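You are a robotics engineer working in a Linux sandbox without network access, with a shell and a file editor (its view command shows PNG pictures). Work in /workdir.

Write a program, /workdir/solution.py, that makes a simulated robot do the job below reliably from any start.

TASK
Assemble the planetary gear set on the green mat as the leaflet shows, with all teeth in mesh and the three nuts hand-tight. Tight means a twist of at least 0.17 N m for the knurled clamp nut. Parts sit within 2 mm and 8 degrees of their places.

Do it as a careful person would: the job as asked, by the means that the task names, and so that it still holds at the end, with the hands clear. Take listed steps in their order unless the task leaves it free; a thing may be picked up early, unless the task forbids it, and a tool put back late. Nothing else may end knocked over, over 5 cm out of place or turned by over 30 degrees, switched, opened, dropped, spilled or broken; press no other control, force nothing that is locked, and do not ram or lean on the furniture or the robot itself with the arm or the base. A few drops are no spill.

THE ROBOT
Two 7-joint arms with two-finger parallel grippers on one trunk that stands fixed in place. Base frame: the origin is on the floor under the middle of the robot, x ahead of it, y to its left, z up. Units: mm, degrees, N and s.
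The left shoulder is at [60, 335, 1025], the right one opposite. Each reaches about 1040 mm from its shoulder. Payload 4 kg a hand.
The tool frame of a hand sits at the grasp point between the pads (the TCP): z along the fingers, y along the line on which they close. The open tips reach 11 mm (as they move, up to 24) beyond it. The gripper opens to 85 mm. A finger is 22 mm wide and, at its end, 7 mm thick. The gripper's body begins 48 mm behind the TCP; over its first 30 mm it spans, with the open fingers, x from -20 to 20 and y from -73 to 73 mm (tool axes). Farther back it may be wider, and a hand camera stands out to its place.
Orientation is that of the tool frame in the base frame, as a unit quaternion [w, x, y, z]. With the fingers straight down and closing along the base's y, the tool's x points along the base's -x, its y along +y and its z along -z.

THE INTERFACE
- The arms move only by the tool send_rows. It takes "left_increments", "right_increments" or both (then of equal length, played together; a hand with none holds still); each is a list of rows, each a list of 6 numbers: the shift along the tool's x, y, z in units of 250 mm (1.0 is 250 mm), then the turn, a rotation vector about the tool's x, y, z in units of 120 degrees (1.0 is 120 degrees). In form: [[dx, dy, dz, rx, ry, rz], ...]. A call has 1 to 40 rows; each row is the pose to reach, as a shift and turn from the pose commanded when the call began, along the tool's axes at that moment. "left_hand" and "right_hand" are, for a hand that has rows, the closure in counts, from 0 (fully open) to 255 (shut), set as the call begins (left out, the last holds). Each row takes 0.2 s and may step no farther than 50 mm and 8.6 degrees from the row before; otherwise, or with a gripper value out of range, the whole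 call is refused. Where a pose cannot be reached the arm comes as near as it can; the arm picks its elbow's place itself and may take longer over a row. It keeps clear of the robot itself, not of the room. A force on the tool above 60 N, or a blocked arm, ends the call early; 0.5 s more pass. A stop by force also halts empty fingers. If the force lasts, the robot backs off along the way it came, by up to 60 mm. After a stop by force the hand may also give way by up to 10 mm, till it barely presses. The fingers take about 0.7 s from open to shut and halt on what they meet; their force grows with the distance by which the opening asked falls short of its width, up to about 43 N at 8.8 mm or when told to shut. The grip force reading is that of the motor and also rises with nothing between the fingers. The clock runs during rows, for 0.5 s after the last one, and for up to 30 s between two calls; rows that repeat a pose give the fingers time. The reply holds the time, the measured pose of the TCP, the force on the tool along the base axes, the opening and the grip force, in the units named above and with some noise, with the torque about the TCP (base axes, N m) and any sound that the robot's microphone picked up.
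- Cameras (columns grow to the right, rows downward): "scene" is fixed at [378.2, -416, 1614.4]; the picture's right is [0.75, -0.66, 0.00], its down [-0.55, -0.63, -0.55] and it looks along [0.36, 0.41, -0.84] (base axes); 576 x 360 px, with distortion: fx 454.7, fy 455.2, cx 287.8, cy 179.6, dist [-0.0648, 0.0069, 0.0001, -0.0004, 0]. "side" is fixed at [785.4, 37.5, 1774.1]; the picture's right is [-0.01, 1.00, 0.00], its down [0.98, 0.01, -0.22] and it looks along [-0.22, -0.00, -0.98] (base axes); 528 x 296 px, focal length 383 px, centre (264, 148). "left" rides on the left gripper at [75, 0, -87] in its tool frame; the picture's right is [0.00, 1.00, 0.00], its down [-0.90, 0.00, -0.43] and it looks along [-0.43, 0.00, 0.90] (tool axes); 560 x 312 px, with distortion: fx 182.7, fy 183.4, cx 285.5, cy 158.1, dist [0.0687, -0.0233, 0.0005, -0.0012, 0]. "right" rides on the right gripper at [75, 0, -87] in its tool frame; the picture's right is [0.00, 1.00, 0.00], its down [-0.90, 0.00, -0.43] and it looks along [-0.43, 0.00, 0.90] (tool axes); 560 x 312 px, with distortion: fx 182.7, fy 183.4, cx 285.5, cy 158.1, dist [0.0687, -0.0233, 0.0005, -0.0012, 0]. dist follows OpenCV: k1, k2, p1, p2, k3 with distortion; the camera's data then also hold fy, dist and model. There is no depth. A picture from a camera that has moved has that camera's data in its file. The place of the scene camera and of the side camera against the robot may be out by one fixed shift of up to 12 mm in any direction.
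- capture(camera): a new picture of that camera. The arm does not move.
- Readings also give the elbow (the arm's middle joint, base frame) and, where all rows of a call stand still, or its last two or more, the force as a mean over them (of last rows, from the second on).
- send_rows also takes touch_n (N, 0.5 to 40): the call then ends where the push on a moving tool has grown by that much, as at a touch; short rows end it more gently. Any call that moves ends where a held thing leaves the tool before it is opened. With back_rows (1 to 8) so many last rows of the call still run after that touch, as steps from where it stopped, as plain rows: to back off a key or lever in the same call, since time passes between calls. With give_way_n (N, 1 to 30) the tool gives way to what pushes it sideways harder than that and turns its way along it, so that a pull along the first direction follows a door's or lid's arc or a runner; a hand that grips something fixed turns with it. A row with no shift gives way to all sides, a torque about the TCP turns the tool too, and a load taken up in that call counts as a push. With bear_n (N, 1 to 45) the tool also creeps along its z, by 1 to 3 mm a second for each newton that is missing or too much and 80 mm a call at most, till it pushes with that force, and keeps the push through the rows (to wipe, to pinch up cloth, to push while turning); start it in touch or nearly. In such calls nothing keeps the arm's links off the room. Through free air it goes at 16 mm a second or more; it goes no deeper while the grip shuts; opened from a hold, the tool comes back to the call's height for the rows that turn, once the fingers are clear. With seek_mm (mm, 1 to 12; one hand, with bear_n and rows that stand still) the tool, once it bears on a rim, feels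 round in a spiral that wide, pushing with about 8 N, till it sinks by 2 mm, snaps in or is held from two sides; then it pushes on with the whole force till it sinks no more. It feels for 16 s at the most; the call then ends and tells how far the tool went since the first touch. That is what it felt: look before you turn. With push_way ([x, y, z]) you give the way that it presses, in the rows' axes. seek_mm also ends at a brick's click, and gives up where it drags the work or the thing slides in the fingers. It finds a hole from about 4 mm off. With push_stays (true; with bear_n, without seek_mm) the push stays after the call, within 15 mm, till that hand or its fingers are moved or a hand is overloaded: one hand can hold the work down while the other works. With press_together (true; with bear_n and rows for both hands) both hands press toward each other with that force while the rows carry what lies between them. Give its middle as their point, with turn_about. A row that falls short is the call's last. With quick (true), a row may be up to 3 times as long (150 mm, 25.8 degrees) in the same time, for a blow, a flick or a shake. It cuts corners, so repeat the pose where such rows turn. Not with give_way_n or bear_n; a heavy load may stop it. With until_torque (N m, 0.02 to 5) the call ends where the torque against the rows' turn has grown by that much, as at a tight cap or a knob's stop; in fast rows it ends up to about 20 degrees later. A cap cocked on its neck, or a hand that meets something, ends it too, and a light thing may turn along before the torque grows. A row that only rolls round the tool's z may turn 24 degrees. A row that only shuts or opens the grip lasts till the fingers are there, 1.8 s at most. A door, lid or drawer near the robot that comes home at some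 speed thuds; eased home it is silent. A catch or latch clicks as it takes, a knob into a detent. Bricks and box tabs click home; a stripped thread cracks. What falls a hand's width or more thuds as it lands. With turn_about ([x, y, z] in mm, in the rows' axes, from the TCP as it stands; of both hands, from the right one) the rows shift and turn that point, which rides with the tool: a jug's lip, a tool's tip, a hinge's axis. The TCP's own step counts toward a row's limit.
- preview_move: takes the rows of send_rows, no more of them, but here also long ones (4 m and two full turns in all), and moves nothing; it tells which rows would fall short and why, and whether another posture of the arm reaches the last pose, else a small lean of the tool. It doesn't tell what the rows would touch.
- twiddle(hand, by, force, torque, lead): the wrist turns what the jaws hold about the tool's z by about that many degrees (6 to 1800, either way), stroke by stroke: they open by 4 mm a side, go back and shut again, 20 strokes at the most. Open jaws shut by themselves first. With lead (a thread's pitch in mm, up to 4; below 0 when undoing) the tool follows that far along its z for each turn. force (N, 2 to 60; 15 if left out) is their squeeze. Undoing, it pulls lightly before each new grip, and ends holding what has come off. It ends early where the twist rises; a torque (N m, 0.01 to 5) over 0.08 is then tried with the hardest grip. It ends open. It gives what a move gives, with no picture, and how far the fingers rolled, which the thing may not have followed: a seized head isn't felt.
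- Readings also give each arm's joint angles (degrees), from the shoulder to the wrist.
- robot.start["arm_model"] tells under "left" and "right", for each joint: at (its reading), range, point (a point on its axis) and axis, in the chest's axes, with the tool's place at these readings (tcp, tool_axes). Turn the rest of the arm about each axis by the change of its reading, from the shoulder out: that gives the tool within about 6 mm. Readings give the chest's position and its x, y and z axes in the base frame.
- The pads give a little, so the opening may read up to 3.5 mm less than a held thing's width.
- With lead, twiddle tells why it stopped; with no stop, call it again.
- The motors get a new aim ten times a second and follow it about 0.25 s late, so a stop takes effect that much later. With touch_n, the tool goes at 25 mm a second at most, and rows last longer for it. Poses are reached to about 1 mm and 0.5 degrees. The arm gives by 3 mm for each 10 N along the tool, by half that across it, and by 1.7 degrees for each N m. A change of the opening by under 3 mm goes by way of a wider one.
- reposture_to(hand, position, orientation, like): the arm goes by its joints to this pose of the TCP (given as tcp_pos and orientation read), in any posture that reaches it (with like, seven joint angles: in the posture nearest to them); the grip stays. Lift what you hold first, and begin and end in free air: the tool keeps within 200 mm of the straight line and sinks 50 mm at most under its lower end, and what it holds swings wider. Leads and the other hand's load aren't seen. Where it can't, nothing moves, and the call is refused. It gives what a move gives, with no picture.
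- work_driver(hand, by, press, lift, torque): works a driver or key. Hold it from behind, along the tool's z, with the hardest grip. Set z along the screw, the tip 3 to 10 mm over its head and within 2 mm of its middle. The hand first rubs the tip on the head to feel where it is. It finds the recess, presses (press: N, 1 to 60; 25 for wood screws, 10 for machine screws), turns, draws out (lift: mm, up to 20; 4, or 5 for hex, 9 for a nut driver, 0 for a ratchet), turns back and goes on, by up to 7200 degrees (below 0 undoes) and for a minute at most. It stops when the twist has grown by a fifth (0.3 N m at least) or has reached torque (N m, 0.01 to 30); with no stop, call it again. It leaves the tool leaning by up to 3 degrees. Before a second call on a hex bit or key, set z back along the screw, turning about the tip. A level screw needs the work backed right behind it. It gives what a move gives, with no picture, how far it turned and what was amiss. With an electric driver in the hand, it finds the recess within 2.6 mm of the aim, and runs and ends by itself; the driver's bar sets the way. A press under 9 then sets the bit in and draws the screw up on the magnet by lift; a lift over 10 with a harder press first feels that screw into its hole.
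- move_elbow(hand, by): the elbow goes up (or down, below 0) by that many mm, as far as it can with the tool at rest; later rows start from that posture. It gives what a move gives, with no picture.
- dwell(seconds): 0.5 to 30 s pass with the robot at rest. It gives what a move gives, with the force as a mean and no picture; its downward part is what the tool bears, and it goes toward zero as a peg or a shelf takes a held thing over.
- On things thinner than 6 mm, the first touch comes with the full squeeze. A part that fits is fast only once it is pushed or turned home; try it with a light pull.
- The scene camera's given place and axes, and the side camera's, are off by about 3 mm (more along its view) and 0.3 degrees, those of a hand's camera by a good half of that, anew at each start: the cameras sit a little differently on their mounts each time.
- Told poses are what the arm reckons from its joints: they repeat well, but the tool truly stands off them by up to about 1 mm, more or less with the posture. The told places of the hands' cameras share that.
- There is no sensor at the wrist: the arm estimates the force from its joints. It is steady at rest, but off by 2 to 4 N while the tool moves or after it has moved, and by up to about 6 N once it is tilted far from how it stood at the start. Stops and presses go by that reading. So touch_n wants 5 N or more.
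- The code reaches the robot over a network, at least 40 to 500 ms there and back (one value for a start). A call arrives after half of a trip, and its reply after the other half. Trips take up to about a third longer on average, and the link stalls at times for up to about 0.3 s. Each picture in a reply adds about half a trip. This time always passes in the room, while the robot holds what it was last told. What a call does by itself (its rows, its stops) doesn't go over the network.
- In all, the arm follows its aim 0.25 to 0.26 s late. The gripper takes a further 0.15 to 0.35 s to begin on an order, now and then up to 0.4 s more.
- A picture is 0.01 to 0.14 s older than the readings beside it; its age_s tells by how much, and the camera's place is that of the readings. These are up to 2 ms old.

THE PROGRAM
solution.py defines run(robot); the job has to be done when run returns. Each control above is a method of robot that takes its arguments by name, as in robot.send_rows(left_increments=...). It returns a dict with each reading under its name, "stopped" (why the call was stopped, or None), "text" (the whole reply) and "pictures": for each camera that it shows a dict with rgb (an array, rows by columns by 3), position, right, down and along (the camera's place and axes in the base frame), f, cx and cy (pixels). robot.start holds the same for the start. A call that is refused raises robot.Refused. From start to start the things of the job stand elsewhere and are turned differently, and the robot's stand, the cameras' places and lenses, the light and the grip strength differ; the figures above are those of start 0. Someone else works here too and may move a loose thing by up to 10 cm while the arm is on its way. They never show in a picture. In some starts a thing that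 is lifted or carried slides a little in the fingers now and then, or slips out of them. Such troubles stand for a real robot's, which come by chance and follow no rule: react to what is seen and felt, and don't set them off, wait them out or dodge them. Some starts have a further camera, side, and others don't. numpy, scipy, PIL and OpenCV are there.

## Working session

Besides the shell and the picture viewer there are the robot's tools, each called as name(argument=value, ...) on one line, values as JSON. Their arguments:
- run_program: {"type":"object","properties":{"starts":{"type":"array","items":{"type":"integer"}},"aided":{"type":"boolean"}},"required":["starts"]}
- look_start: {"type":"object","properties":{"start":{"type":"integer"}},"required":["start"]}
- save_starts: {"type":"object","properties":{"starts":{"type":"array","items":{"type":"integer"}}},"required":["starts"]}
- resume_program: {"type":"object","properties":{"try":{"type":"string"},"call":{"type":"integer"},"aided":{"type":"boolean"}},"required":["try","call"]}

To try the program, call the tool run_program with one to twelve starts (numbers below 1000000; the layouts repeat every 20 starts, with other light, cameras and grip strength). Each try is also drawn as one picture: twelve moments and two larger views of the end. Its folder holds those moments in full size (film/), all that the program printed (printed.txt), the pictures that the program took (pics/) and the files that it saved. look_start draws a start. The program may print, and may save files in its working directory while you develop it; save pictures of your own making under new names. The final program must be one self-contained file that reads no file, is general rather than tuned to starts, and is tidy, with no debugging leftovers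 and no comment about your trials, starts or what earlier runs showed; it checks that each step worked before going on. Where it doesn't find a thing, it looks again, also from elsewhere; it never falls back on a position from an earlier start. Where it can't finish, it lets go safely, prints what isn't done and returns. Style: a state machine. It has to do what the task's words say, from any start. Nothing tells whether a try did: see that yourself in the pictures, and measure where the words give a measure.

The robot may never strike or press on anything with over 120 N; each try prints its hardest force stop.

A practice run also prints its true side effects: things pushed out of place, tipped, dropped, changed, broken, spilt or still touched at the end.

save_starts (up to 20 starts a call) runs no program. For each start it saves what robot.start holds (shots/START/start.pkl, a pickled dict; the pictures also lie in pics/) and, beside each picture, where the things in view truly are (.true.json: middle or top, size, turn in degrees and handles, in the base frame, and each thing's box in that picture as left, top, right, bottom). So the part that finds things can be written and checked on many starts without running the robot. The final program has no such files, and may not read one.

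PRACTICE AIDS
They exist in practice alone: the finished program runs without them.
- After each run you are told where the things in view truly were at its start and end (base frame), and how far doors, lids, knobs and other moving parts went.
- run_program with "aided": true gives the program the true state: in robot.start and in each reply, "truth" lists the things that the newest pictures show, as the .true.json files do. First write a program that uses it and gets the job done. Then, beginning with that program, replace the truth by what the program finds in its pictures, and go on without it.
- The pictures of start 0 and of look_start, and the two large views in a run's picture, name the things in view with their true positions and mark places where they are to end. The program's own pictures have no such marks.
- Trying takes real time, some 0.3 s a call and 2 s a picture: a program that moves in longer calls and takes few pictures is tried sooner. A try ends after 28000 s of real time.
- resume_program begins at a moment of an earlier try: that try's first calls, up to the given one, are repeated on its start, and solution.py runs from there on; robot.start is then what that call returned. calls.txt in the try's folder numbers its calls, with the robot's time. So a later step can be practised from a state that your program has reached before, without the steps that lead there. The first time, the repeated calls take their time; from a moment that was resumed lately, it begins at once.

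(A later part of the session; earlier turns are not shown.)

```bash
cd /workdir; cat aid.py; cat drop2.py; cat dev.py; ls runs | tail -8; ls runs/023_start3 runs/023_start2; nproc
```

```text
import pickle, sys, builtins
LOG=open('log.txt','w')
def print(*a): builtins.print(*a,file=LOG,flush=True)
np.set_printoptions(precision=1,suppress=True,linewidth=200)
class Spy:
    def __init__(s,r): s.r=r; s.start=r.start; s.n=0; s.truth=r.start.get('truth'); s.Refused=r.Refused; s.last={}
    def __getattr__(s,k):
        def f(**a):
            x=getattr(s.r,k)(**a); s.n+=1; s.truth=x.get('truth') or s.truth; s.k=k
            if k!='capture': s.last=x
            for l in x['text'].split('\n'):
                if 'heard' in l or (l.startswith('stopped') and 'as much as was asked' not in l): print(s.n,'   >>',l[:200])
            return x
        return f
NAMES={RING:'toothed ring gear',PIN:'planet pin',BUSH:'bronze planet bush',PLANET:'planet gear',SUN:'sun gear shaft',PLATE:'carrier top plate',NUT:'knurled clamp nut',BEARING:'sun shaft bearing'}
VIEWS=[];JOB=[]
def stack():
    f=sys._getframe(2);o=[]
    while f and f.f_code.co_name!='run':
        if f.f_code.co_name not in('send','move','go','<genexpr>','<listcomp>'): o.append(f.f_code.co_name)
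        f=f.f_back
    return o[::-1]
_look=Arm.look
def look(A):
    v=_look(A);j=JOB[0];d={k:x for k,x in v.__dict__.items() if k in('focal','centre','dist','opening','tool','tcp','eye','axes')}
    d.update(png=cv2.imencode('.png',v.rgb.astype(np.uint8))[1],tag=[t for t in stack() if t!='views_from'][-1],kind=j.kind.name,done=j.done,truth=j.robot.truth,side=A.side,H=A.housing,mount=A.mount,foot=j.foot,n=j.robot.n,pose=j.pose,spin=j.spin,attitude=A.attitude)
    VIEWS.append(d);return v
Arm.look=look
_read=Arm.read
def read(A,r):
    _read(A,r)
    if not JOB or A.housing is None: return
    s=JOB[0];st=stack()
    if s.done>=len(STEPS) or 'views_from' in st: return
    ts=[t for t in s.robot.truth or [] if t['name']==NAMES[s.kind]]
    near=s.held_at() if s.foot is not None else s.seat() if st[0] in('inspect','press','tighten','release') else A.tcp
    t=min(ts,key=lambda t:np.linalg.norm(np.array(t['centre'])-s.kind.height/2*UP-near)) if ts else None;o=''
    if t:
        f=np.array(t['centre'])-s.kind.height/2*UP
        o='true %s tilt %s yaw %s'%(f-s.seat(),t['tilt'],t['yaw'])
        if s.foot is not None: o+=' t-e %s'%(f-s.held_at())
    print(s.robot.n,'t%.0f'%r['time_s'],s.done,A.side[0],'/'.join(st),('held %s'%(s.held_at()-s.seat())) if s.foot is not None else 'tcp %s'%(A.tcp-s.seat()),'F',A.force,'Tz %.2f'%A.torque[2],'w',A.opening,'att',A.attitude.round(),o,'STOP' if A.stopped else '',r.get('fingers rolled',''))
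Arm.read=read
_stock=take_stock
def take_stock(*a):
    p=_stock(*a);T=JOB[0].robot.truth or []
    print('STOCK',' '.join('%s:%d,%d=%.2f%s'%(k.name.split()[-1],f[0],f[1],s,'' if not T or any(t['name']==NAMES[k] and span(np.array(t['centre'])-f)<6 for t in T) else '!') for k,f,s in p));return p
_spot=spot
def spot(*a,**k):
    r=_spot(*a,**k)
    if len(a)>4 and a[4]==0.5: print('   spot',a[1].name,len(a[0]),'placed'*(len(a)>5),*['%.2f %s'%(s,f-a[2]) for s,f in r[:1]])
    return r
_cal=calibrate
def calibrate(*a):
    r=_cal(*a);print('CAL',np.round(r[0],2).tolist(),r[1],round(r[2],2));return r
_stray=find_stray
def find_stray(ch,kind,*a):
    p=_stray(ch,kind,*a);T=[t for t in JOB[0].robot.truth or [] if t['name']==NAMES[kind]]
    c=None if p is None else p[0]+kind.height/2*p[1]
    print('STRAY',kind.name,c,None if p is None else (round(np.degrees(np.arccos(p[1][2]))),round(bearing_of(p[1]))),'TRUE',[(np.int32(t['centre']).tolist(),t['tilt']) for t in T]);return p
_stock=_stock
JOBCLASS=[Job]
def run(robot):
    j=JOBCLASS[-1](Spy(robot));JOB.append(j)
    try: j.run()
    finally: pickle.dump(VIEWS,open('views.pkl','wb'));print('END',j.done);builtins.print('END',j.done,'of',len(STEPS))

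STEPS[:]=[STEPS[i] for i in (0,1,4,7,10,11,12,15)]
class Dropper(Job):
    """drops each part once on its way"""
    dropped=None
    def ferry(s,place,attitude):
        if s.dropped is None: s.dropped=set(); s.rng=np.random.default_rng(int(abs(s.robot.start['left_tcp_pos'][0])*10)+SEED)
        if s.done in s.dropped or s.kind in SPARE: return Job.ferry(s,place,attitude)
        s.dropped.add(s.done); A=s.arm; u=s.rng.uniform(*RANGE)
        at=A.aim+(place-A.aim)*u; tip=s.rng.random()<TIP and s.kind not in(RING,PLATE,PIN)
        Job.ferry(s,at,A.attitude+([s.rng.uniform(-40,40),42,0] if tip else [0,0,0]))
        if tip: A.go(A.aim+8*UP)
        print('DROP',s.kind.name,'u %.2f'%u,'tip',tip,'at',s.held_at())
        A.move(A.aim+unit((place-A.aim)*[1,1,0])*15+30*UP,grip=counts(s.kind.width+6),step=12)
        A.move(A.aim+30*UP); A.move(grip=SHUT,rest=5)
        raise Trouble('test drop')
JOBCLASS.append(Dropper)
SEED,RANGE,TIP,SPARE=0,(.1,.9),.7,()
import glob,pickle,json
from PIL import Image
for f in sorted(glob.glob('/workdir/src/[a-c]_*.py')): exec(compile(open(f).read(),f,'exec'))
np.set_printoptions(precision=2,suppress=True,linewidth=170)
def save(name,ims,cols=None):
    if isinstance(ims,np.ndarray): ims=[ims]
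    cols=cols or len(ims); h=max(i.shape[0] for i in ims); w=max(i.shape[1] for i in ims)
    W=np.zeros((h*((len(ims)+cols-1)//cols),w*cols,3),np.uint8)
    for k,i in enumerate(ims):
        if i.ndim==2: i=np.dstack([i]*3)
        W[(k//cols)*h:(k//cols)*h+i.shape[0],(k%cols)*w:(k%cols)*w+i.shape[1]]=np.clip(i,0,255)
    Image.fromarray(W).save(name)
def crop(v,c,half,size=300,pts=(),gain=1.0,text=None):
    u=v.project(np.array(c,float)) if len(c)==3 else np.array(c,float); sc=size/2/half; o=u-half
    im=cv2.warpAffine(v.rgb,np.array([[1/sc,0,o[0]],[0,1/sc,o[1]]]),(size,size),flags=cv2.INTER_CUBIC|cv2.WARP_INVERSE_MAP)
    im=np.clip(im*gain,0,255).astype(np.uint8)
    for X,col in zip(pts,[(255,0,0),(0,255,255),(255,255,0),(255,0,255)]*5):
        X=np.asarray(X); X=X[:,0] if X.ndim==3 else X
        for a,b in (v.project(X)-o)*sc: cv2.circle(im,(int(round(a)),int(round(b))),1,col,-1)
    if text: cv2.putText(im,text,(3,14),0,.45,(255,255,255),1)
    return im
def flat(v,c,half,res=.15):
    g=np.arange(-half,half,res);Y,X=np.meshgrid(g+c[1],g+c[0]);return v.colours(np.stack([X,Y,np.full_like(X,c[2])],-1))
def loadpic(path):
    p=json.load(open(path.replace('.png','.json'))); p['rgb']=np.array(Image.open(path).convert('RGB')); return p
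DATA=['runs/007_start0/data.pkl']+sorted(glob.glob('runs/008*/data.pkl'))
def dataset(f,side,mount=np.zeros(6)):
    T,D=pickle.load(open(f,'rb')); P=[p for p in D if p['side']==side]
    b=np.mean([p['tcp']-View(p,np.zeros(6),0,0).tcp for p in P],0)
    V=[View(p,mount,b,p['w']) for p in P]
    for v,p in zip(V,P):
        v.tag=p['tag'];v.t=p['t'];v.truth=p.get('truth') or [dict(t,centre=[578,216,737]) if 'ring g' in t['name'] and p['tag']!='survey' and p['tag']!='cal' else t for t in T]
    return V
def views(run):
    out=[]
    for d in pickle.load(open(f'/workdir/runs/{run}/views.pkl','rb')):
        v=View.__new__(View); v.__dict__.update(d); v.rgb=v.rgb.astype(np.float32)
        sm=cv2.GaussianBlur(v.rgb,(0,0),0.6); v.slopes=[cv2.Scharr(sm,-1,*w,scale=1/32) for w in((1,0),(0,1))]; out.append(v)
    return out
def views(run,tags=None):
    out=[]
    for d in pickle.load(open(f'/workdir/runs/{run}/views.pkl','rb')):
        if tags and d['tag'] not in tags: continue
        v=View.__new__(View); v.__dict__.update(d); v.rgb=(cv2.imdecode(v.png,1) if 'png' in d else v.rgb).astype(np.float32); v.run=run
        sm=cv2.GaussianBlur(v.rgb,(0,0),0.6); v.slopes=[cv2.Scharr(sm,-1,*w,scale=1/32) for w in((1,0),(0,1))]; out.append(v)
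    return out
NAMES={RING:'toothed ring gear',PIN:'planet pin',BUSH:'bronze planet bush',PLANET:'planet gear',SUN:'sun gear shaft',PLATE:'carrier top plate',NUT:'knurled clamp nut',BEARING:'sun shaft bearing'}
KIND={k.name:k for k in NAMES}
def surveys():
    cal=pickle.load(open('cal3.pkl','rb'));S=[]
    for f in DATA:
        V=[v for side in('left','right') for v in dataset(f,side,cal[f,side][0]) if v.tag=='survey']
        S.append((f,V,pickle.load(open(f,'rb'))[0]))
    for r in sorted(glob.glob('runs/02[0-9]_*/views.pkl')+glob.glob('runs/018_*/views.pkl')):
        V=views(r.split('/')[1],['scan'])
        if V: S.append((r,V,V[-1].truth))
    return S
def trues(T,k):
    o=[]
    for t in T:
        if t['name']==NAMES[k]:
            c=np.array(t['centre'],float)
            o.append(c)
    return o
def note(*a): NOTES.append(a)
NOTES=[]
021_start1
021_start10
021_start11
021_start4
022_start10
022_start11
023_start2
023_start3
runs/023_start2:
calls.txt
film
film.png
log.txt
pics
printed.txt
solution.py
views.pkl

runs/023_start3:
calls.txt
film
film.png
log.txt
pics
printed.txt
solution.py
views.pkl
2
```

```bash
cd /workdir; grep -n "DROP\|STRAY\|reach" runs/023_start3/log.txt | cut -c1-250 | head -40; grep -n "retrieve\|set_down\|recover" runs/023_start3/log.txt | cut -c1-220 | tail -60
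```

```text
19:DROP ring gear u 0.25 tip False at [641.  178.  749.8]
32:STRAY ring gear None None TRUE [([641, 177, 742], 5)]
34:STRAY ring gear [641.4 177.8 744.8] (5, 128) TRUE [([641, 177, 742], 5)]
112:DROP planet pin u 0.36 tip False at [709.  -45.7 759.7]
126:STRAY planet pin [704.4 -62.2 745. ] (111, 81) TRUE [([645, -95, 755], 0), ([705, -63, 744], 64), ([745, -95, 755], 0)]
149:planet pin: it did not get to its place (out of reach)
152:planet pin: the right hand did not get to its place (out of reach)
155:planet pin: the right hand did not get to its place (out of reach)
158:planet pin: the right hand did not get to its place (out of reach)
161:planet pin: the right hand did not get to its place (out of reach)
164:planet pin: the right hand did not get to its place (out of reach)
167:planet pin: the right hand did not get to its place (out of reach)
170:planet pin: the right hand did not get to its place (out of reach)
173:planet pin: the right hand did not get to its place (out of reach)
176:planet pin: the right hand did not get to its place (out of reach)
179:planet pin: the right hand did not get to its place (out of reach)
24:91 t230 0 l recover/rest held [-57.1 124.9  46.5] F [-0.4  0.   0.1] Tz -0.01 w 0.0 att [30.  0.  0.] true [-63.8 137.2 -28.8] tilt 5 yaw -129.0 t-e [ -6.8  12.3 -75.3]  
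25:92 t232 0 l recover/let_go tcp [-85.1 173.1  72.8] F [-0.4 -0.2  0. ] Tz -0.02 w 8.1 att [30.  0. -0.] true [-63.8 137.2 -28.8] tilt 5 yaw -129.0  
26:93 t234 0 l recover/let_go tcp [-85.7 173.2 102.5] F [ 0.6  0.4 -0.9] Tz -0.16 w 8.1 att [30.  0. -0.] true [-63.8 137.2 -28.8] tilt 5 yaw -129.0  
35:122 t310 0 l retrieve/travel tcp [-19.3 172.4  75.7] F [ 1.1 -0.6  0.5] Tz 0.06 w 21.3 att [ 0. 25.  0.] true [-63.8 137.2 -28.8] tilt 5 yaw -129.0  
36:123 t312 0 l retrieve/settle tcp [-19.5 172.2  75.3] F [ 1.  -0.7  0.2] Tz 0.03 w 21.3 att [-15.   0.  37.] true [-63.8 137.2 -28.8] tilt 5 yaw -129.0  
37:124 t313 0 l retrieve/settle tcp [-19.1 172.   76. ] F [ 1.  -0.3  0.4] Tz -0.05 w 21.3 att [-15.   0.  37.] true [-63.8 137.2 -28.8] tilt 5 yaw -129.0  
38:125 t322 0 l retrieve tcp [-19.1 171.7   0.5] F [ 1.2 -1.   0.6] Tz 0.14 w 21.3 att [-15.   0.  37.] true [-63.8 137.2 -28.8] tilt 5 yaw -129.0  
39:126 t324 0 l retrieve tcp [-19.  171.9   0.6] F [-0.1  0.8  2.7] Tz -0.02 w 11.5 att [-15.   0.  37.] true [-61.8 135.2 -28.8] tilt 5 yaw -126.0  
40:127 t325 0 l set_down/ferry/ferry held [-63.2 136.8 -19.7] F [ 0.1 -1.1 -3.6] Tz -0.02 w 11.2 att [-15.   0.  37.] true [-61.8 134.2 -25.8] tilt 4 yaw -125.0 t-e [ 1.3 -2.6 -6.1]  
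41:128 t328 0 l set_down/ferry/ferry held [-140.   170.6  -24.8] F [ 0.9 -0.1 -0.3] Tz 0.09 w 11.2 att [-15.   0.  37.] true [-136.8  170.2  -31.8] tilt 1 yaw -73.0 t-e [ 3.2 -0.5 -7. ]  
42:129 t330 0 l set_down held [-140.8  169.6  -27.5] F [-0.1  1.2 -0.6] Tz 0.02 w 11.2 att [ 0. -5.  0.] true [-137.8  169.2  -33.8] tilt 0 yaw -73.0 t-e [ 3.  -0.4 -6.3] STOP 
43:130 t333 0 l set_down/let_go tcp [-138.8  225.5   -1.1] F [0.  0.8 0.4] Tz 0.04 w 20.7 att [-0. -5.  0.] true [-137.8  169.2  -33.8] tilt 0 yaw -73.0  
44:131 t334 0 l set_down/let_go tcp [-138.3  225.7   29. ] F [-0.4  0.9 -1.1] Tz -0.07 w 20.7 att [-0. -5.  0.] true [-137.8  169.2  -33.8] tilt 0 yaw -73.0  
117:213 t479 1 r recover/rest held [-23.9 -72.1  66.5] F [-1.6 -1.   1.7] Tz -0.01 w 0.0 att [ 0. 22.  0.] true [ -32.6 -103.4  -30.2] tilt 64 yaw -2.0 t-e [ -8.7 -31.3 -96.7]  
118:214 t481 1 r recover/let_go tcp [-26.5 -72.  119.8] F [-1.2 -0.2  1.8] Tz 0.00 w 8.1 att [-0. 22. -0.] true [ -32.6 -103.4  -30.2] tilt 64 yaw -2.0  
119:215 t483 1 r recover/let_go tcp [-26.5 -71.9 149.8] F [-0.2 -2.4  0. ] Tz 0.11 w 8.1 att [-0. 22. -0.] true [ -32.6 -103.4  -30.2] tilt 64 yaw -2.0  
127:227 t509 1 l retrieve/use/park/travel tcp [-258.   361.1  206.3] F [-0.3  0.  -1.2] Tz -0.04 w 85.1 att [ 0. 25.  0.] true [ -33.6 -102.8  -30.8] tilt 64 yaw -2.0  
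128:228 t514 1 r retrieve/travel tcp [ -34.2 -102.5   29.9] F [ 0.  -1.9  2.2] Tz 0.16 w 21.3 att [0. 0. 0.] true [ -32.6 -103.4  -30.2] tilt 64 yaw -2.0  
129:229 t515 1 r retrieve/settle tcp [ -34.3 -102.3   30.4] F [-1.6 -1.3  2.3] Tz 0.22 w 21.3 att [-99.   0.   0.] true [ -32.6 -103.4  -30.2] tilt 64 yaw -2.0  
130:230 t516 1 r retrieve/settle tcp [ -35.  -104.    30.4] F [1.5 0.2 1.1] Tz 0.15 w 21.3 att [-99.   0.   0.] true [ -32.6 -103.4  -30.2] tilt 64 yaw -2.0  
131:231 t518 1 r retrieve/settle tcp [ -34.5 -102.3   30.3] F [ 0.4 -1.3  2.6] Tz 0.16 w 21.3 att [-99.   0.   0.] true [ -32.6 -103.4  -30.2] tilt 64 yaw -2.0  
132:232 t521 1 r retrieve tcp [ -34.5 -102.3   10. ] F [ 0.  -1.3  2.4] Tz 0.12 w 21.3 att [-99.   0.   0.] true [ -32.6 -103.4  -30.2] tilt 64 yaw -2.0  
133:233 t523 1 r retrieve tcp [ -34.3 -102.2   10.4] F [-1.  -1.2  0.8] Tz 0.14 w 12.0 att [-99.   0.   0.] true [ -33.6 -102.4  -30.2] tilt 65 yaw 0.0  
134:234 t525 1 r set_down/ferry/ferry held [-31.3 -82.6   2.4] F [-1.5 -1.1  3.4] Tz 0.02 w 12.0 att [-99.   0.   0.] true [ -33.6 -102.4  -11.2] tilt 65 yaw 0.0 t-e [ -2.3 -19.8 -13.5]  
135:235 t532 1 r set_down/ferry/ferry held [-150.  -268.8  -14.4] F [-0.3 -0.3  0.4] Tz -0.30 w 12.0 att [-99.   0.   0.] true [-147.6 -268.4  -14.2] tilt 1 yaw 109.0 t-e [2.4 0.4 0.2]  
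136:236 t534 1 r set_down held [-150.  -269.9  -22.9] F [ 0.8 -0.8  1.8] Tz 0.07 w 12.0 att [ 0. 65.  0.] true [-147.6 -270.4  -23.2] tilt 1 yaw 108.0 t-e [ 2.5 -0.5 -0.3] STOP 
137:237 t537 1 r set_down/let_go tcp [-166.1 -269.9    6.3] F [ 1.1 -1.1  0.3] Tz -0.04 w 22.4 att [-0. 65.  0.] true [-147.6 -270.4  -23.2] tilt 0 yaw 108.0  
138:238 t538 1 r set_down/let_go tcp [-166.2 -270.    35.9] F [ 0.  -1.3  0. ] Tz 0.05 w 22.4 att [-0. 65.  0.] true [-147.6 -270.4  -23.2] tilt 0 yaw 108.0  
150:252 t564 1 r recover/rest held [  2.7 -59.9  32.4] F [-1.1  0.5  1.2] Tz 0.15 w 12.0 att [ 0. 21.  0.] true [  3.4 -60.4  33.8] tilt 0 yaw 85.0 t-e [ 0.7 -0.5  1.4]  
151:253 t566 1 r recover held [  2.  -58.7  46.4] F [-0.6 -2.2  1.3] Tz 0.25 w 12.0 att [ 1. 22.  0.] true [  2.4 -59.4  46.8] tilt 0 yaw 85.0 t-e [ 0.4 -0.6  0.4]  
153:254 t568 1 r recover/rest held [  2.1 -58.9  46.4] F [-0.7 -3.   1.7] Tz 0.32 w 12.0 att [ 1. 22.  0.] true [  3.4 -59.4  46.8] tilt 0 yaw 85.0 t-e [ 1.3 -0.4  0.4]  
154:255 t570 1 r recover held [  0.7 -56.5  60.5] F [ 0.4 -1.8  0.8] Tz 0.15 w 12.0 att [ 1. 22.  0.] true [  1.4 -56.4  61.8] tilt 0 yaw 86.0 t-e [0.7 0.1 1.3]  
156:256 t571 1 r recover/rest held [  0.6 -56.7  60.1] F [ 0.6 -3.3  2. ] Tz 0.33 w 12.0 att [ 1. 22.  0.] true [  1.4 -57.4  60.8] tilt 0 yaw 85.0 t-e [ 0.8 -0.7  0.7]  
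157:257 t573 1 r recover held [ -0.6 -55.1  72. ] F [ 0.2 -0.9  1.2] Tz 0.06 w 12.0 att [ 1. 22.  0.] true [  0.4 -55.4  72.8] tilt 0 yaw 85.0 t-e [ 1.  -0.2  0.8]  
159:258 t574 1 r recover/rest held [ -0.5 -55.5  71.7] F [-0.5 -1.1  1. ] Tz 0.05 w 12.0 att [ 2. 22.  0.] true [  0.4 -56.4  72.8] tilt 0 yaw 85.0 t-e [ 0.9 -0.9  1.1]  
160:259 t576 1 r recover held [ -0.5 -55.8  82.6] F [-2.4 -0.9  0.7] Tz 0.15 w 12.0 att [ 1. 22.  0.] true [  0.4 -56.4  83.8] tilt 0 yaw 86.0 t-e [ 0.9 -0.6  1.2]  
162:260 t577 1 r recover/rest held [ -0.5 -55.9  82.5] F [-1.7 -1.4  0.2] Tz 0.13 w 12.0 att [ 2. 22.  0.] true [  0.4 -56.4  83.8] tilt 0 yaw 86.0 t-e [ 0.9 -0.5  1.3]  
163:261 t579 1 r recover held [ -1.4 -54.5  92.6] F [-0.3  0.3 -0.4] Tz 0.02 w 12.0 att [ 2. 22.  0.] true [ -0.6 -54.4  93.8] tilt 1 yaw 86.0 t-e [0.8 0.2 1.2]  
165:262 t580 1 r recover/rest held [ -1.5 -54.1  92.8] F [-0.8  0.3 -0.7] Tz 0.07 w 12.0 att [ 2. 22.  0.] true [ -0.6 -54.4  93.8] tilt 1 yaw 86.0 t-e [ 0.9 -0.2  1. ]  
166:263 t582 1 r recover held [ -3.1 -52.2 103.8] F [-1.   0.4  1.9] Tz 0.03 w 12.0 att [ 2. 22.  0.] true [ -2.6 -52.4 104.8] tilt 1 yaw 87.0 t-e [ 0.5 -0.2  1. ]  
168:264 t583 1 r recover/rest held [ -3.  -52.4 103.6] F [-1.5  1.7  1.6] Tz -0.05 w 12.0 att [ 3. 22.  0.] true [ -2.6 -52.4 104.8] tilt 1 yaw 87.0 t-e [0.4 0.  1.2]  
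169:265 t585 1 r recover held [ -3.5 -50.7 113.9] F [-1.2 -1.7  1.4] Tz 0.07 w 12.0 att [ 3. 22.  0.] true [ -2.6 -51.4 114.8] tilt 1 yaw 87.0 t-e [ 0.9 -0.6  0.9]  
171:266 t586 1 r recover/rest held [ -3.6 -50.5 114.1] F [-1.1 -0.9  0.9] Tz 0.05 w 12.0 att [ 3. 22.  0.] true [ -2.6 -51.4 114.8] tilt 1 yaw 87.0 t-e [ 1.  -0.8  0.7]  
172:267 t588 1 r recover held [ -5.2 -49.2 125.2] F [-1.1 -2.2  1.1] Tz 0.12 w 12.0 att [ 3. 22.  0.] true [ -4.6 -49.4 125.8] tilt 1 yaw 88.0 t-e [ 0.6 -0.2  0.6]  
174:268 t589 1 r recover/rest held [ -5.2 -49.5 125.2] F [-0.8 -1.   1.7] Tz 0.02 w 12.0 att [ 3. 22. -1.] true [ -4.6 -49.4 125.8] tilt 1 yaw 88.0 t-e [0.6 0.1 0.6]  
175:269 t591 1 r recover held [ -5.7 -48.4 132.1] F [-0.6 -0.6  1.4] Tz -0.03 w 12.0 att [ 3. 22. -1.] true [ -4.6 -48.4 132.8] tilt 1 yaw 88.0 t-e [1.1 0.  0.7]  
177:270 t592 1 r recover/rest held [ -5.6 -48.3 132.3] F [-1.  -0.6  1.2] Tz -0.03 w 12.0 att [ 3. 22. -1.] true [ -4.6 -48.4 132.8] tilt 1 yaw 88.0 t-e [ 1.  -0.1  0.5]  
178:271 t594 1 r recover held [ -7.1 -46.8 139.3] F [-0.5 -2.1  1.2] Tz 0.19 w 12.0 att [ 3. 22. -1.] true [ -6.6 -47.4 140.8] tilt 1 yaw 88.0 t-e [ 0.5 -0.6  1.5]  
```

```bash
cd /workdir; grep -n "DROP\|STRAY\|reach\|retrieve\|set_down\|: " runs/023_start2/log.txt | grep -v STOCK | cut -c1-230 | head -170
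```

```text
19:DROP ring gear u 0.63 tip False at [673.6 107.4 814. ]
23:ring gear: test drop
32:STRAY ring gear None None TRUE [([654, 189, 737], 0)]
34:STRAY ring gear [653.6 188.9 742.9] (4, 134) TRUE [([654, 189, 737], 0)]
35:122 t303 0 l retrieve/travel tcp [-11.  188.2  73.7] F [ 0.4 -0.2 -0.5] Tz -0.06 w 20.9 att [ 0. 25.  0.] true [-50.4 149.1 -33.5] tilt 0 yaw -119.0  
36:123 t304 0 l retrieve/settle tcp [-10.9 187.9  73.9] F [ 0.6 -0.4 -0.5] Tz -0.11 w 20.9 att [-46.   0.   0.] true [-50.4 149.1 -33.5] tilt 0 yaw -119.0  
37:124 t313 0 l retrieve tcp [-10.3 187.5  -1.8] F [0.9 0.7 1.1] Tz 0.04 w 20.9 att [-46.   0.   0.] true [-50.4 149.1 -33.5] tilt 0 yaw -119.0  
38:125 t315 0 l retrieve tcp [-10.4 187.6  -1.7] F [-0.8  1.7  1.8] Tz -0.09 w 11.2 att [-46.   0.   0.] true [-50.4 149.1 -33.5] tilt 0 yaw -119.0  
39:126 t316 0 l set_down/ferry/ferry held [-50.  148.8 -16.5] F [-0.1  1.1 -4.6] Tz -0.19 w 11.6 att [-46.   0.   0.] true [-49.4 149.1 -27.5] tilt 5 yaw -119.0 t-e [  0.6   0.3 -11. ]  
40:127 t319 0 l set_down/ferry/ferry held [-139.6  170.8  -25. ] F [ 1.8  1.3 -0.2] Tz -0.03 w 11.2 att [-46.   0.   0.] true [-139.4  171.1  -32.5] tilt 1 yaw -73.0 t-e [ 0.2  0.3 -7.5]  
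41:128 t321 0 l set_down held [-140.2  169.7  -26.8] F [-0.7  0.6  0. ] Tz -0.12 w 11.2 att [ 0. -4.  0.] true [-139.4  170.1  -33.5] tilt 0 yaw -73.0 t-e [ 0.8  0.4 -6.7] STOP 
42:129 t323 0 l set_down/let_go tcp [-138.5  225.5   -0.8] F [-0.2  0.2 -0.5] Tz -0.10 w 20.9 att [-2. -4. -2.] true [-139.4  170.1  -33.5] tilt 0 yaw -73.0  
43:130 t325 0 l set_down/let_go tcp [-137.8  226.    29.5] F [ 0.7  0.5 -0.4] Tz -0.10 w 20.9 att [-2. -4. -2.] true [-139.4  170.1  -33.5] tilt 0 yaw -73.0  
93:DROP planet pin u 0.29 tip False at [708.3 -56.7 751.9]
97:planet pin: test drop
107:STRAY planet pin [671.6 -66.4 735.1] (89, -23) TRUE [([645, -95, 755], 0), ([672, -64, 736], 90), ([745, -95, 755], 0)]
108:208 t471 1 l retrieve/use/park/travel tcp [-259.   359.8  207.4] F [ 0.9  0.3 -0.7] Tz -0.03 w 85.3 att [ 0. 25.  0.] true [ -66.1 -103.9  -38.5] tilt 90 yaw 65.0  
109:209 t477 1 r retrieve/travel tcp [-89.8 -96.5  21. ] F [-1.   0.1  1.3] Tz 0.00 w 21.6 att [0. 0. 0.] true [ -93.7 -134.8  -20. ] tilt 0 yaw 137.0  
110:210 t480 1 r retrieve tcp [-89.7 -95.2   6. ] F [-3.8  1.7  8. ] Tz 0.09 w 21.1 att [-23.  35.   0.] true [ -93.7 -134.8  -20. ] tilt 0 yaw 137.0  
111:211 t482 1 r retrieve tcp [-89.6 -95.7   4. ] F [-2.7  2.9  7.2] Tz -0.22 w 11.6 att [-23.  35.   0.] true [ -93.7 -134.8  -20. ] tilt 0 yaw 137.0  
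112:212 t484 1 r set_down/ferry/ferry held [ -47.3 -115.2    8.9] F [-1.5  1.2 -0.6] Tz -0.32 w 11.6 att [-23.  35.   0.] true [ -66.7 -106.8  -12. ] tilt 90 yaw 68.0 t-e [-19.4   8.4 -20.9]  
113:213 t487 1 r set_down/ferry/ferry held [-102.7  150.4   -9.4] F [-0.2  1.8  0.5] Tz -0.09 w 11.6 att [-23.  35.   0.] true [-123.7  151.2  -30. ] tilt 89 yaw 97.0 t-e [-21.    0.8 -20.6]  
114:214 t490 1 r set_down held [-102.   151.1  -18.9] F [-2.7  0.2  6.6] Tz -0.13 w 11.6 att [ 0. 34.  0.] true [-123.7  151.2  -39. ] tilt 90 yaw 91.0 t-e [-21.7   0.1 -20.1]  
115:215 t492 1 r set_down/let_go tcp [-148.5  150.     4.2] F [-1.   0.9 -0.2] Tz -0.22 w 21.6 att [ 0. 34.  0.] true [-123.7  151.2  -39. ] tilt 90 yaw 91.0  
116:216 t494 1 r set_down/let_go tcp [-148.   150.    34.3] F [-1.2  0.7  0.1] Tz -0.25 w 21.6 att [ 0. 34.  0.] true [-123.7  151.2  -39. ] tilt 90 yaw 91.0  
123:STRAY planet pin None None TRUE [([645, -95, 755], 0), ([615, 191, 736], 90), ([745, -95, 755], 0)]
125:STRAY planet pin [614.8 190.  736.5] (91, 2) TRUE [([645, -95, 755], 0), ([615, 191, 736], 90), ([745, -95, 755], 0)]
126:246 t568 1 l retrieve/travel tcp [-112.9  150.8   25.2] F [ 0.6 -0.4  1.1] Tz -0.17 w 21.1 att [ 0. 25.  0.] true [-123.1  151.1  -38.5] tilt 90 yaw 91.0  
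127:247 t569 1 l retrieve/settle tcp [-111.8  150.    25.4] F [-0.1  0.   0. ] Tz -0.20 w 21.1 att [  2. -25.  -0.] true [-123.1  151.1  -38.5] tilt 90 yaw 91.0  
128:248 t570 1 l retrieve/settle tcp [-111.8  151.2   25.4] F [-0.5 -1.1  0.1] Tz -0.23 w 21.1 att [  2. -25.  -0.] true [-123.1  151.1  -38.5] tilt 90 yaw 91.0  
129:249 t572 1 l retrieve/settle tcp [-111.8  150.1   25.6] F [0.1 0.3 0.5] Tz -0.14 w 21.1 att [  2. -25.  -0.] true [-123.1  151.1  -38.5] tilt 90 yaw 91.0  
130:250 t575 1 l retrieve tcp [-112.3  150.5    5.2] F [0.8 0.3 1.4] Tz 0.02 w 21.1 att [  2. -25.  -0.] true [-123.1  151.1  -38.5] tilt 90 yaw 91.0  
131:251 t577 1 l retrieve tcp [-112.2  150.4    5.5] F [ 1.  -0.1  1.4] Tz 0.01 w 12.0 att [  2. -25.  -0.] true [-123.1  150.1  -38.5] tilt 90 yaw 90.0  
132:252 t579 1 l set_down/ferry/ferry held [-144.6  149.7   -7.7] F [ 0.9 -1.  -0.6] Tz -0.20 w 12.0 att [  2. -25.  -0.] true [-123.1  151.1  -29.5] tilt 90 yaw 90.0 t-e [ 21.5   1.4 -21.9]  
133:253 t584 1 l set_down/ferry/ferry held [-124.9  150.9  -15. ] F [0.2 2.5 1.6] Tz 0.09 w 12.0 att [  2. -25.  -0.] true [-123.1  151.1  -14.5] tilt 179 yaw 12.0 t-e [1.8 0.3 0.5]  
134:254 t587 1 l set_down held [-124.4  150.9  -23.6] F [-0.3  2.4  2.9] Tz 0.14 w 12.0 att [ 0. 65.  0.] true [-123.1  151.1  -23.5] tilt 179 yaw 12.0 t-e [1.2 0.2 0.1] STOP 
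135:255 t590 1 l set_down/let_go tcp [-146.5  149.7    9.2] F [0.1 3.7 1. ] Tz -0.15 w 22.4 att [-0. 65. -0.] true [-123.1  152.1  -23.5] tilt 180 yaw 12.0  
136:256 t591 1 l set_down/let_go tcp [-146.7  149.9   39.3] F [ 0.4  3.3 -0.1] Tz -0.18 w 22.4 att [-0. 65. -0.] true [-123.1  152.1  -23.5] tilt 180 yaw 12.0  
178:DROP bush u 0.74 tip True at [706.6  58.2 816.7]
182:bush: test drop
191:STRAY bush [721.5  48.7 774.5] (91, -141) TRUE [([568, -163, 742], 0), ([586, -247, 742], 0), ([722, 49, 773], 90)]
192:325 t713 2 r retrieve/travel tcp [-32.7   0.7  52.9] F [-1.5  1.5  2.4] Tz -0.01 w 27.6 att [ 0. 25.  0.] true [-16.7   9.2  -3. ] tilt 90 yaw -53.0  
193:326 t717 2 r retrieve tcp [-32.2   0.7  30.7] F [-1.4  0.9  2.2] Tz -0.05 w 27.6 att [ 15.  22. -25.] true [-16.7   9.2  -3. ] tilt 90 yaw -53.0  
194:327 t719 2 r retrieve tcp [-32.2   0.7  30.9] F [-1.   1.5  2. ] Tz -0.14 w 17.2 att [ 15.  22. -25.] true [-16.7   9.2  -3. ] tilt 90 yaw -52.0  
195:328 t721 2 r set_down/ferry/ferry held [-8.1 15.7 59.1] F [-1.   1.8  1.3] Tz -0.09 w 17.2 att [ 15.  22. -25.] true [-16.7   9.2  45. ] tilt 90 yaw -52.0 t-e [ -8.6  -6.5 -14.1]  
196:329 t725 2 r set_down/ferry/ferry held [-161.4  209.   -17.5] F [-0.9  0.3  0.9] Tz 0.07 w 17.2 att [ 15.  22. -25.] true [-172.7  209.2  -31. ] tilt 91 yaw -89.0 t-e [-11.3   0.2 -13.5]  
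197:330 t727 2 r set_down held [-160.9  210.4  -23.2] F [-1.   0.9  2.5] Tz -0.05 w 17.2 att [ 0. 19.  0.] true [-172.7  210.2  -37. ] tilt 91 yaw -89.0 t-e [-11.9  -0.1 -13.7] STOP 
198:331 t730 2 r set_down/let_go tcp [-190.2  209.2   -2.7] F [-1.1  1.8  1.2] Tz -0.08 w 27.2 att [ 0. 20.  0.] true [-173.7  209.2  -37. ] tilt 90 yaw -90.0  
199:332 t731 2 r set_down/let_go tcp [-190.   209.2   27.2] F [-1.4  1.3  0.3] Tz -0.17 w 27.2 att [ 0. 20.  0.] true [-173.7  209.2  -37. ] tilt 90 yaw -90.0  
205:STRAY bush None None TRUE [([568, -163, 742], 0), ([586, -247, 742], 0), ([565, 249, 739], 90)]
208:STRAY bush [564.2 249.  739.9] (89, 0) TRUE [([568, -163, 742], 0), ([586, -247, 742], 0), ([565, 249, 739], 90)]
209:362 t810 2 l retrieve/travel tcp [-163.3  208.1   20.4] F [ 1.7 -0.2  0.6] Tz -0.16 w 27.6 att [ 0. 25.  0.] true [-173.1  209.1  -36.5] tilt 90 yaw -90.0  
210:363 t811 2 l retrieve/settle tcp [-162.4  208.2   19.5] F [ 0.8 -0.2  1.4] Tz -0.19 w 27.6 att [  0. -25.   0.] true [-173.1  209.1  -36.5] tilt 90 yaw -90.0  
211:364 t813 2 l retrieve/settle tcp [-162.5  209.3   19.8] F [ 0.6 -0.3  0.5] Tz -0.22 w 27.6 att [  0. -25.   0.] true [-173.1  209.1  -36.5] tilt 90 yaw -90.0  
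212:365 t816 2 l retrieve tcp [-162.5  209.    -4.1] F [0.4 0.2 0.8] Tz -0.10 w 27.6 att [  0. -25.   0.] true [-173.1  209.1  -36.5] tilt 90 yaw -90.0  
213:366 t819 2 l retrieve tcp [-162.5  209.    -4. ] F [ 0.2  0.6 -0.3] Tz -0.12 w 17.6 att [  0. -25.   0.] true [-173.1  209.1  -36.5] tilt 90 yaw -89.0  
214:367 t821 2 l set_down/ferry/ferry held [-186.5  209.2  -14.5] F [ 1.7 -0.2 -1.6] Tz -0.29 w 17.6 att [  0. -25.   0.] true [-173.1  210.1  -27.5] tilt 90 yaw -89.0 t-e [ 13.3   0.9 -13.1]  
215:368 t826 2 l set_down/ferry/ferry held [-174.1  208.5  -23.2] F [0.5 3.7 1.6] Tz -0.16 w 17.2 att [  0. -25.   0.] true [-172.1  208.1  -22.5] tilt 1 yaw -105.0 t-e [ 2.  -0.3  0.7]  
216:369 t829 2 l set_down held [-173.7  208.8  -34.3] F [1.  3.4 1.6] Tz -0.12 w 17.2 att [ 0. 64.  0.] true [-172.1  209.1  -33.5] tilt 0 yaw -104.0 t-e [1.6 0.3 0.8] STOP 
217:370 t831 2 l set_down/let_go tcp [-193.3  208.6  -10.9] F [0.3 3.6 1.1] Tz -0.10 w 27.6 att [ 0. 65.  0.] true [-172.1  209.1  -33.5] tilt 0 yaw -104.0  
218:371 t833 2 l set_down/let_go tcp [-193.1  209.    19.1] F [ 1.9  3.3 -0.5] Tz -0.19 w 27.6 att [ 0. 65.  0.] true [-172.1  209.1  -33.5] tilt 0 yaw -104.0  
220:bush: the left hand did not get to its place (out of reach)
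224:bush: the left hand did not get to its place (out of reach)
228:bush: the left hand did not get to its place (out of reach)
232:bush: the left hand did not get to its place (out of reach)
236:bush: the left hand did not get to its place (out of reach)
246:STRAY bush None None TRUE [([568, -163, 742], 0), ([586, -247, 742], 0), ([566, 249, 742], 0)]
249:STRAY bush [565.2 248.6 743.2] (179, 165) TRUE [([568, -163, 742], 0), ([586, -247, 742], 0), ([566, 249, 742], 0)]
285:DROP planet gear u 0.76 tip True at [761.3 -30.5 808.9]
289:planet gear: test drop
298:STRAY planet gear None None TRUE [([663, -185, 742], 0), ([665, -270, 742], 0), ([815, -97, 742], 180)]
300:STRAY planet gear [814.3 -98.1 752.3] (174, -14) TRUE [([663, -185, 742], 0), ([665, -270, 742], 0), ([815, -97, 742], 180)]
301:498 t1108 3 r retrieve/travel tcp [  59.9 -138.    27.4] F [-1.2  2.3  0.1] Tz -0.34 w 48.9 att [ 0. 25.  0.] true [  76.3 -136.8  -34. ] tilt 180 yaw -16.0  
302:499 t1109 3 r retrieve/settle tcp [  61.2 -137.7   27.7] F [-2.2  1.2  0.3] Tz -0.25 w 48.9 att [ 0. 65. -2.] true [  76.3 -136.8  -34. ] tilt 180 yaw -16.0  
303:500 t1110 3 r retrieve/settle tcp [  60.  -137.7   27.8] F [-2.   1.7 -0.3] Tz -0.46 w 48.9 att [ 0. 65. -2.] true [  76.3 -136.8  -34. ] tilt 180 yaw -16.0  
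304:501 t1112 3 r retrieve/settle tcp [  60.9 -137.9   26.7] F [-2.3  2.4  0.8] Tz -0.43 w 48.9 att [ 0. 65. -2.] true [  76.3 -136.8  -34. ] tilt 180 yaw -16.0  
305:502 t1116 3 r retrieve tcp [  61. -138.   -5.] F [-1.4  1.2  4.7] Tz -0.16 w 48.9 att [ 0. 65. -2.] true [  76.3 -136.8  -34. ] tilt 180 yaw -16.0  
306:503 t1118 3 r retrieve tcp [  61.  -138.    -5.4] F [-1.7  1.   3.5] Tz -0.28 w 41.2 att [ 0. 65. -2.] true [  76.3 -137.8  -34. ] tilt 180 yaw -16.0  
307:504 t1120 3 r set_down/ferry/ferry held [  73.6 -138.    17.7] F [-1.6  1.6 -1.2] Tz -0.37 w 41.2 att [ 0. 65. -2.] true [  75.3 -137.8  -16. ] tilt 179 yaw -17.0 t-e [  1.7   0.2 -33.7]  
308:505 t1124 3 r set_down/ferry/ferry held [-162.3 -210.2   -2.6] F [ 1.1  1.4 -0.8] Tz 0.22 w 41.2 att [ 0. 65. -2.] true [-184.7 -209.8  -17. ] tilt 91 yaw -89.0 t-e [-22.5   0.4 -14.4]  
309:506 t1127 3 r set_down held [-161.1 -209.7  -10.3] F [1.6 0.7 2.4] Tz 0.24 w 41.2 att [  0. -25.   0.] true [-181.7 -208.8  -25. ] tilt 86 yaw -102.0 t-e [-20.7   0.9 -14.7] STOP 
310:507 t1129 3 r set_down/let_go tcp [-167.9 -210.     3. ] F [2.1 0.2 1.6] Tz 0.12 w 51.2 att [  0. -25.   0.] true [-222.7 -208.8  -34. ] tilt 180 yaw 2.0  
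311:508 t1131 3 r set_down/let_go tcp [-167.4 -209.9   33.1] F [ 0.1  0.8 -0.7] Tz -0.09 w 51.2 att [  0. -25.   0.] true [-222.7 -208.8  -34. ] tilt 180 yaw 2.0  
317:STRAY planet gear None None TRUE [([663, -185, 742], 0), ([665, -270, 742], 0), ([516, -169, 742], 180)]
319:STRAY planet gear [ 514.  -169.6  747.6] (19, 6) TRUE [([663, -185, 742], 0), ([665, -270, 742], 0), ([516, -169, 742], 180)]
320:537 t1200 3 r retrieve/travel tcp [-224.8 -209.6   36. ] F [-0.5  0.5  1.4] Tz 0.10 w 49.1 att [ 0. 25.  0.] true [-222.7 -208.8  -34. ] tilt 180 yaw 2.0  
321:538 t1201 3 r retrieve/settle tcp [-224.6 -209.7   36.2] F [-1.1  0.6  1.2] Tz 0.03 w 49.1 att [6. 0. 0.] true [-222.7 -208.8  -34. ] tilt 180 yaw 2.0  
322:539 t1203 3 r retrieve/settle tcp [-223.9 -209.7   36.1] F [-1.4  0.9  0.7] Tz -0.06 w 49.1 att [6. 0. 0.] true [-222.7 -208.8  -34. ] tilt 180 yaw 2.0  
323:540 t1204 3 r retrieve/settle tcp [-223.9 -208.3   37.2] F [0.1 0.3 2.4] Tz -0.08 w 49.1 att [6. 0. 0.] true [-222.7 -208.8  -34. ] tilt 180 yaw 2.0  
324:541 t1208 3 r retrieve tcp [-224.  -209.     2.7] F [0.7 0.4 1.5] Tz 0.09 w 49.1 att [6. 0. 0.] true [-222.7 -208.8  -34. ] tilt 180 yaw 2.0  
325:542 t1211 3 r retrieve tcp [-224.  -209.1    2.8] F [ 0.6 -0.6  1.6] Tz 0.06 w 41.2 att [6. 0. 0.] true [-222.7 -208.8  -34. ] tilt 180 yaw 2.0  
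326:543 t1212 3 r set_down/ferry/ferry held [-228.4 -209.8  -19.4] F [0.3 1.  0.2] Tz 0.00 w 41.2 att [6. 0. 0.] true [-221.7 -208.8  -26. ] tilt 180 yaw 2.0 t-e [ 6.6  1.  -6.6]  
327:544 t1214 3 r set_down/ferry/ferry held [-174.5 -211.2  -25.3] F [-2.9  1.1 -0.7] Tz -0.04 w 41.2 att [6. 0. 0.] true [-169.7 -210.8  -30. ] tilt 161 yaw -4.0 t-e [ 4.7  0.4 -4.7]  
328:545 t1216 3 r set_down held [-174.1 -211.   -25.7] F [-1.3  0.9  1.7] Tz -0.14 w 41.2 att [ 0. 19.  0.] true [-169.7 -210.8  -30. ] tilt 161 yaw -4.0 t-e [ 4.3  0.2 -4.3] STOP 
329:546 t1218 3 r set_down/let_go tcp [-179.6 -211.1    4.6] F [-1.   0.3  0.8] Tz -0.06 w 51.2 att [ 0. 19.  0.] true [-162.7 -209.8  -34. ] tilt 180 yaw 4.0  
330:547 t1220 3 r set_down/let_go tcp [-180.4 -210.3   35. ] F [-1.4  1.   1.5] Tz -0.09 w 51.2 att [ 0. 19.  0.] true [-162.7 -209.8  -34. ] tilt 180 yaw 4.0  
365:DROP sun shaft u 0.27 tip True at [692.7 322.4 776.3]
369:sun shaft: test drop
379:STRAY sun shaft None None TRUE [([834, 304, 743], 103)]
382:STRAY sun shaft None None TRUE [([834, 304, 743], 103)]
385:STRAY sun shaft None None TRUE [([834, 304, 743], 103)]
389:sun shaft: none is in sight
399:STRAY sun shaft None None TRUE [([834, 304, 743], 103)]
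402:STRAY sun shaft None None TRUE [([834, 304, 743], 103)]
405:STRAY sun shaft None None TRUE [([834, 304, 743], 103)]
409:sun shaft: none is in sight
419:STRAY sun shaft None None TRUE [([834, 304, 743], 103)]
422:STRAY sun shaft None None TRUE [([834, 304, 743], 103)]
425:STRAY sun shaft None None TRUE [([834, 304, 743], 103)]
429:sun shaft: none is in sight
439:STRAY sun shaft None None TRUE [([834, 304, 743], 103)]
442:STRAY sun shaft None None TRUE [([834, 304, 743], 103)]
445:STRAY sun shaft None None TRUE [([834, 304, 743], 103)]
450:sun shaft: none is in sight
460:STRAY sun shaft None None TRUE [([834, 304, 743], 103)]
463:STRAY sun shaft None None TRUE [([834, 304, 743], 103)]
466:STRAY sun shaft None None TRUE [([834, 304, 743], 103)]
470:sun shaft: none is in sight
480:STRAY sun shaft None None TRUE [([834, 304, 743], 103)]
483:STRAY sun shaft None None TRUE [([834, 304, 743], 103)]
486:STRAY sun shaft None None TRUE [([834, 304, 743], 103)]
490:sun shaft: none is in sight
500:STRAY sun shaft None None TRUE [([834, 304, 743], 103)]
503:STRAY sun shaft None None TRUE [([834, 304, 743], 103)]
506:STRAY sun shaft None None TRUE [([834, 304, 743], 103)]
510:sun shaft: none is in sight
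520:STRAY sun shaft None None TRUE [([834, 304, 743], 103)]
523:STRAY sun shaft None None TRUE [([834, 304, 743], 103)]
526:STRAY sun shaft None None TRUE [([834, 304, 743], 103)]
530:sun shaft: none is in sight
540:STRAY sun shaft None None TRUE [([834, 304, 743], 103)]
543:STRAY sun shaft None None TRUE [([834, 304, 743], 103)]
546:STRAY sun shaft None None TRUE [([834, 304, 743], 103)]
551:sun shaft: none is in sight
561:STRAY sun shaft None None TRUE [([834, 304, 743], 103)]
564:STRAY sun shaft None None TRUE [([834, 304, 743], 103)]
567:STRAY sun shaft None None TRUE [([834, 304, 743], 103)]
571:sun shaft: none is in sight
581:STRAY sun shaft None None TRUE [([834, 304, 743], 103)]
584:STRAY sun shaft None None TRUE [([834, 304, 743], 103)]
587:STRAY sun shaft None None TRUE [([834, 304, 743], 103)]
591:sun shaft: none is in sight
601:STRAY sun shaft None None TRUE [([834, 304, 743], 103)]
604:STRAY sun shaft None None TRUE [([834, 304, 743], 103)]
607:STRAY sun shaft None None TRUE [([834, 304, 743], 103)]
611:sun shaft: none is in sight
612:Not done: sun shaft, top plate, clamp nut, bearing
```

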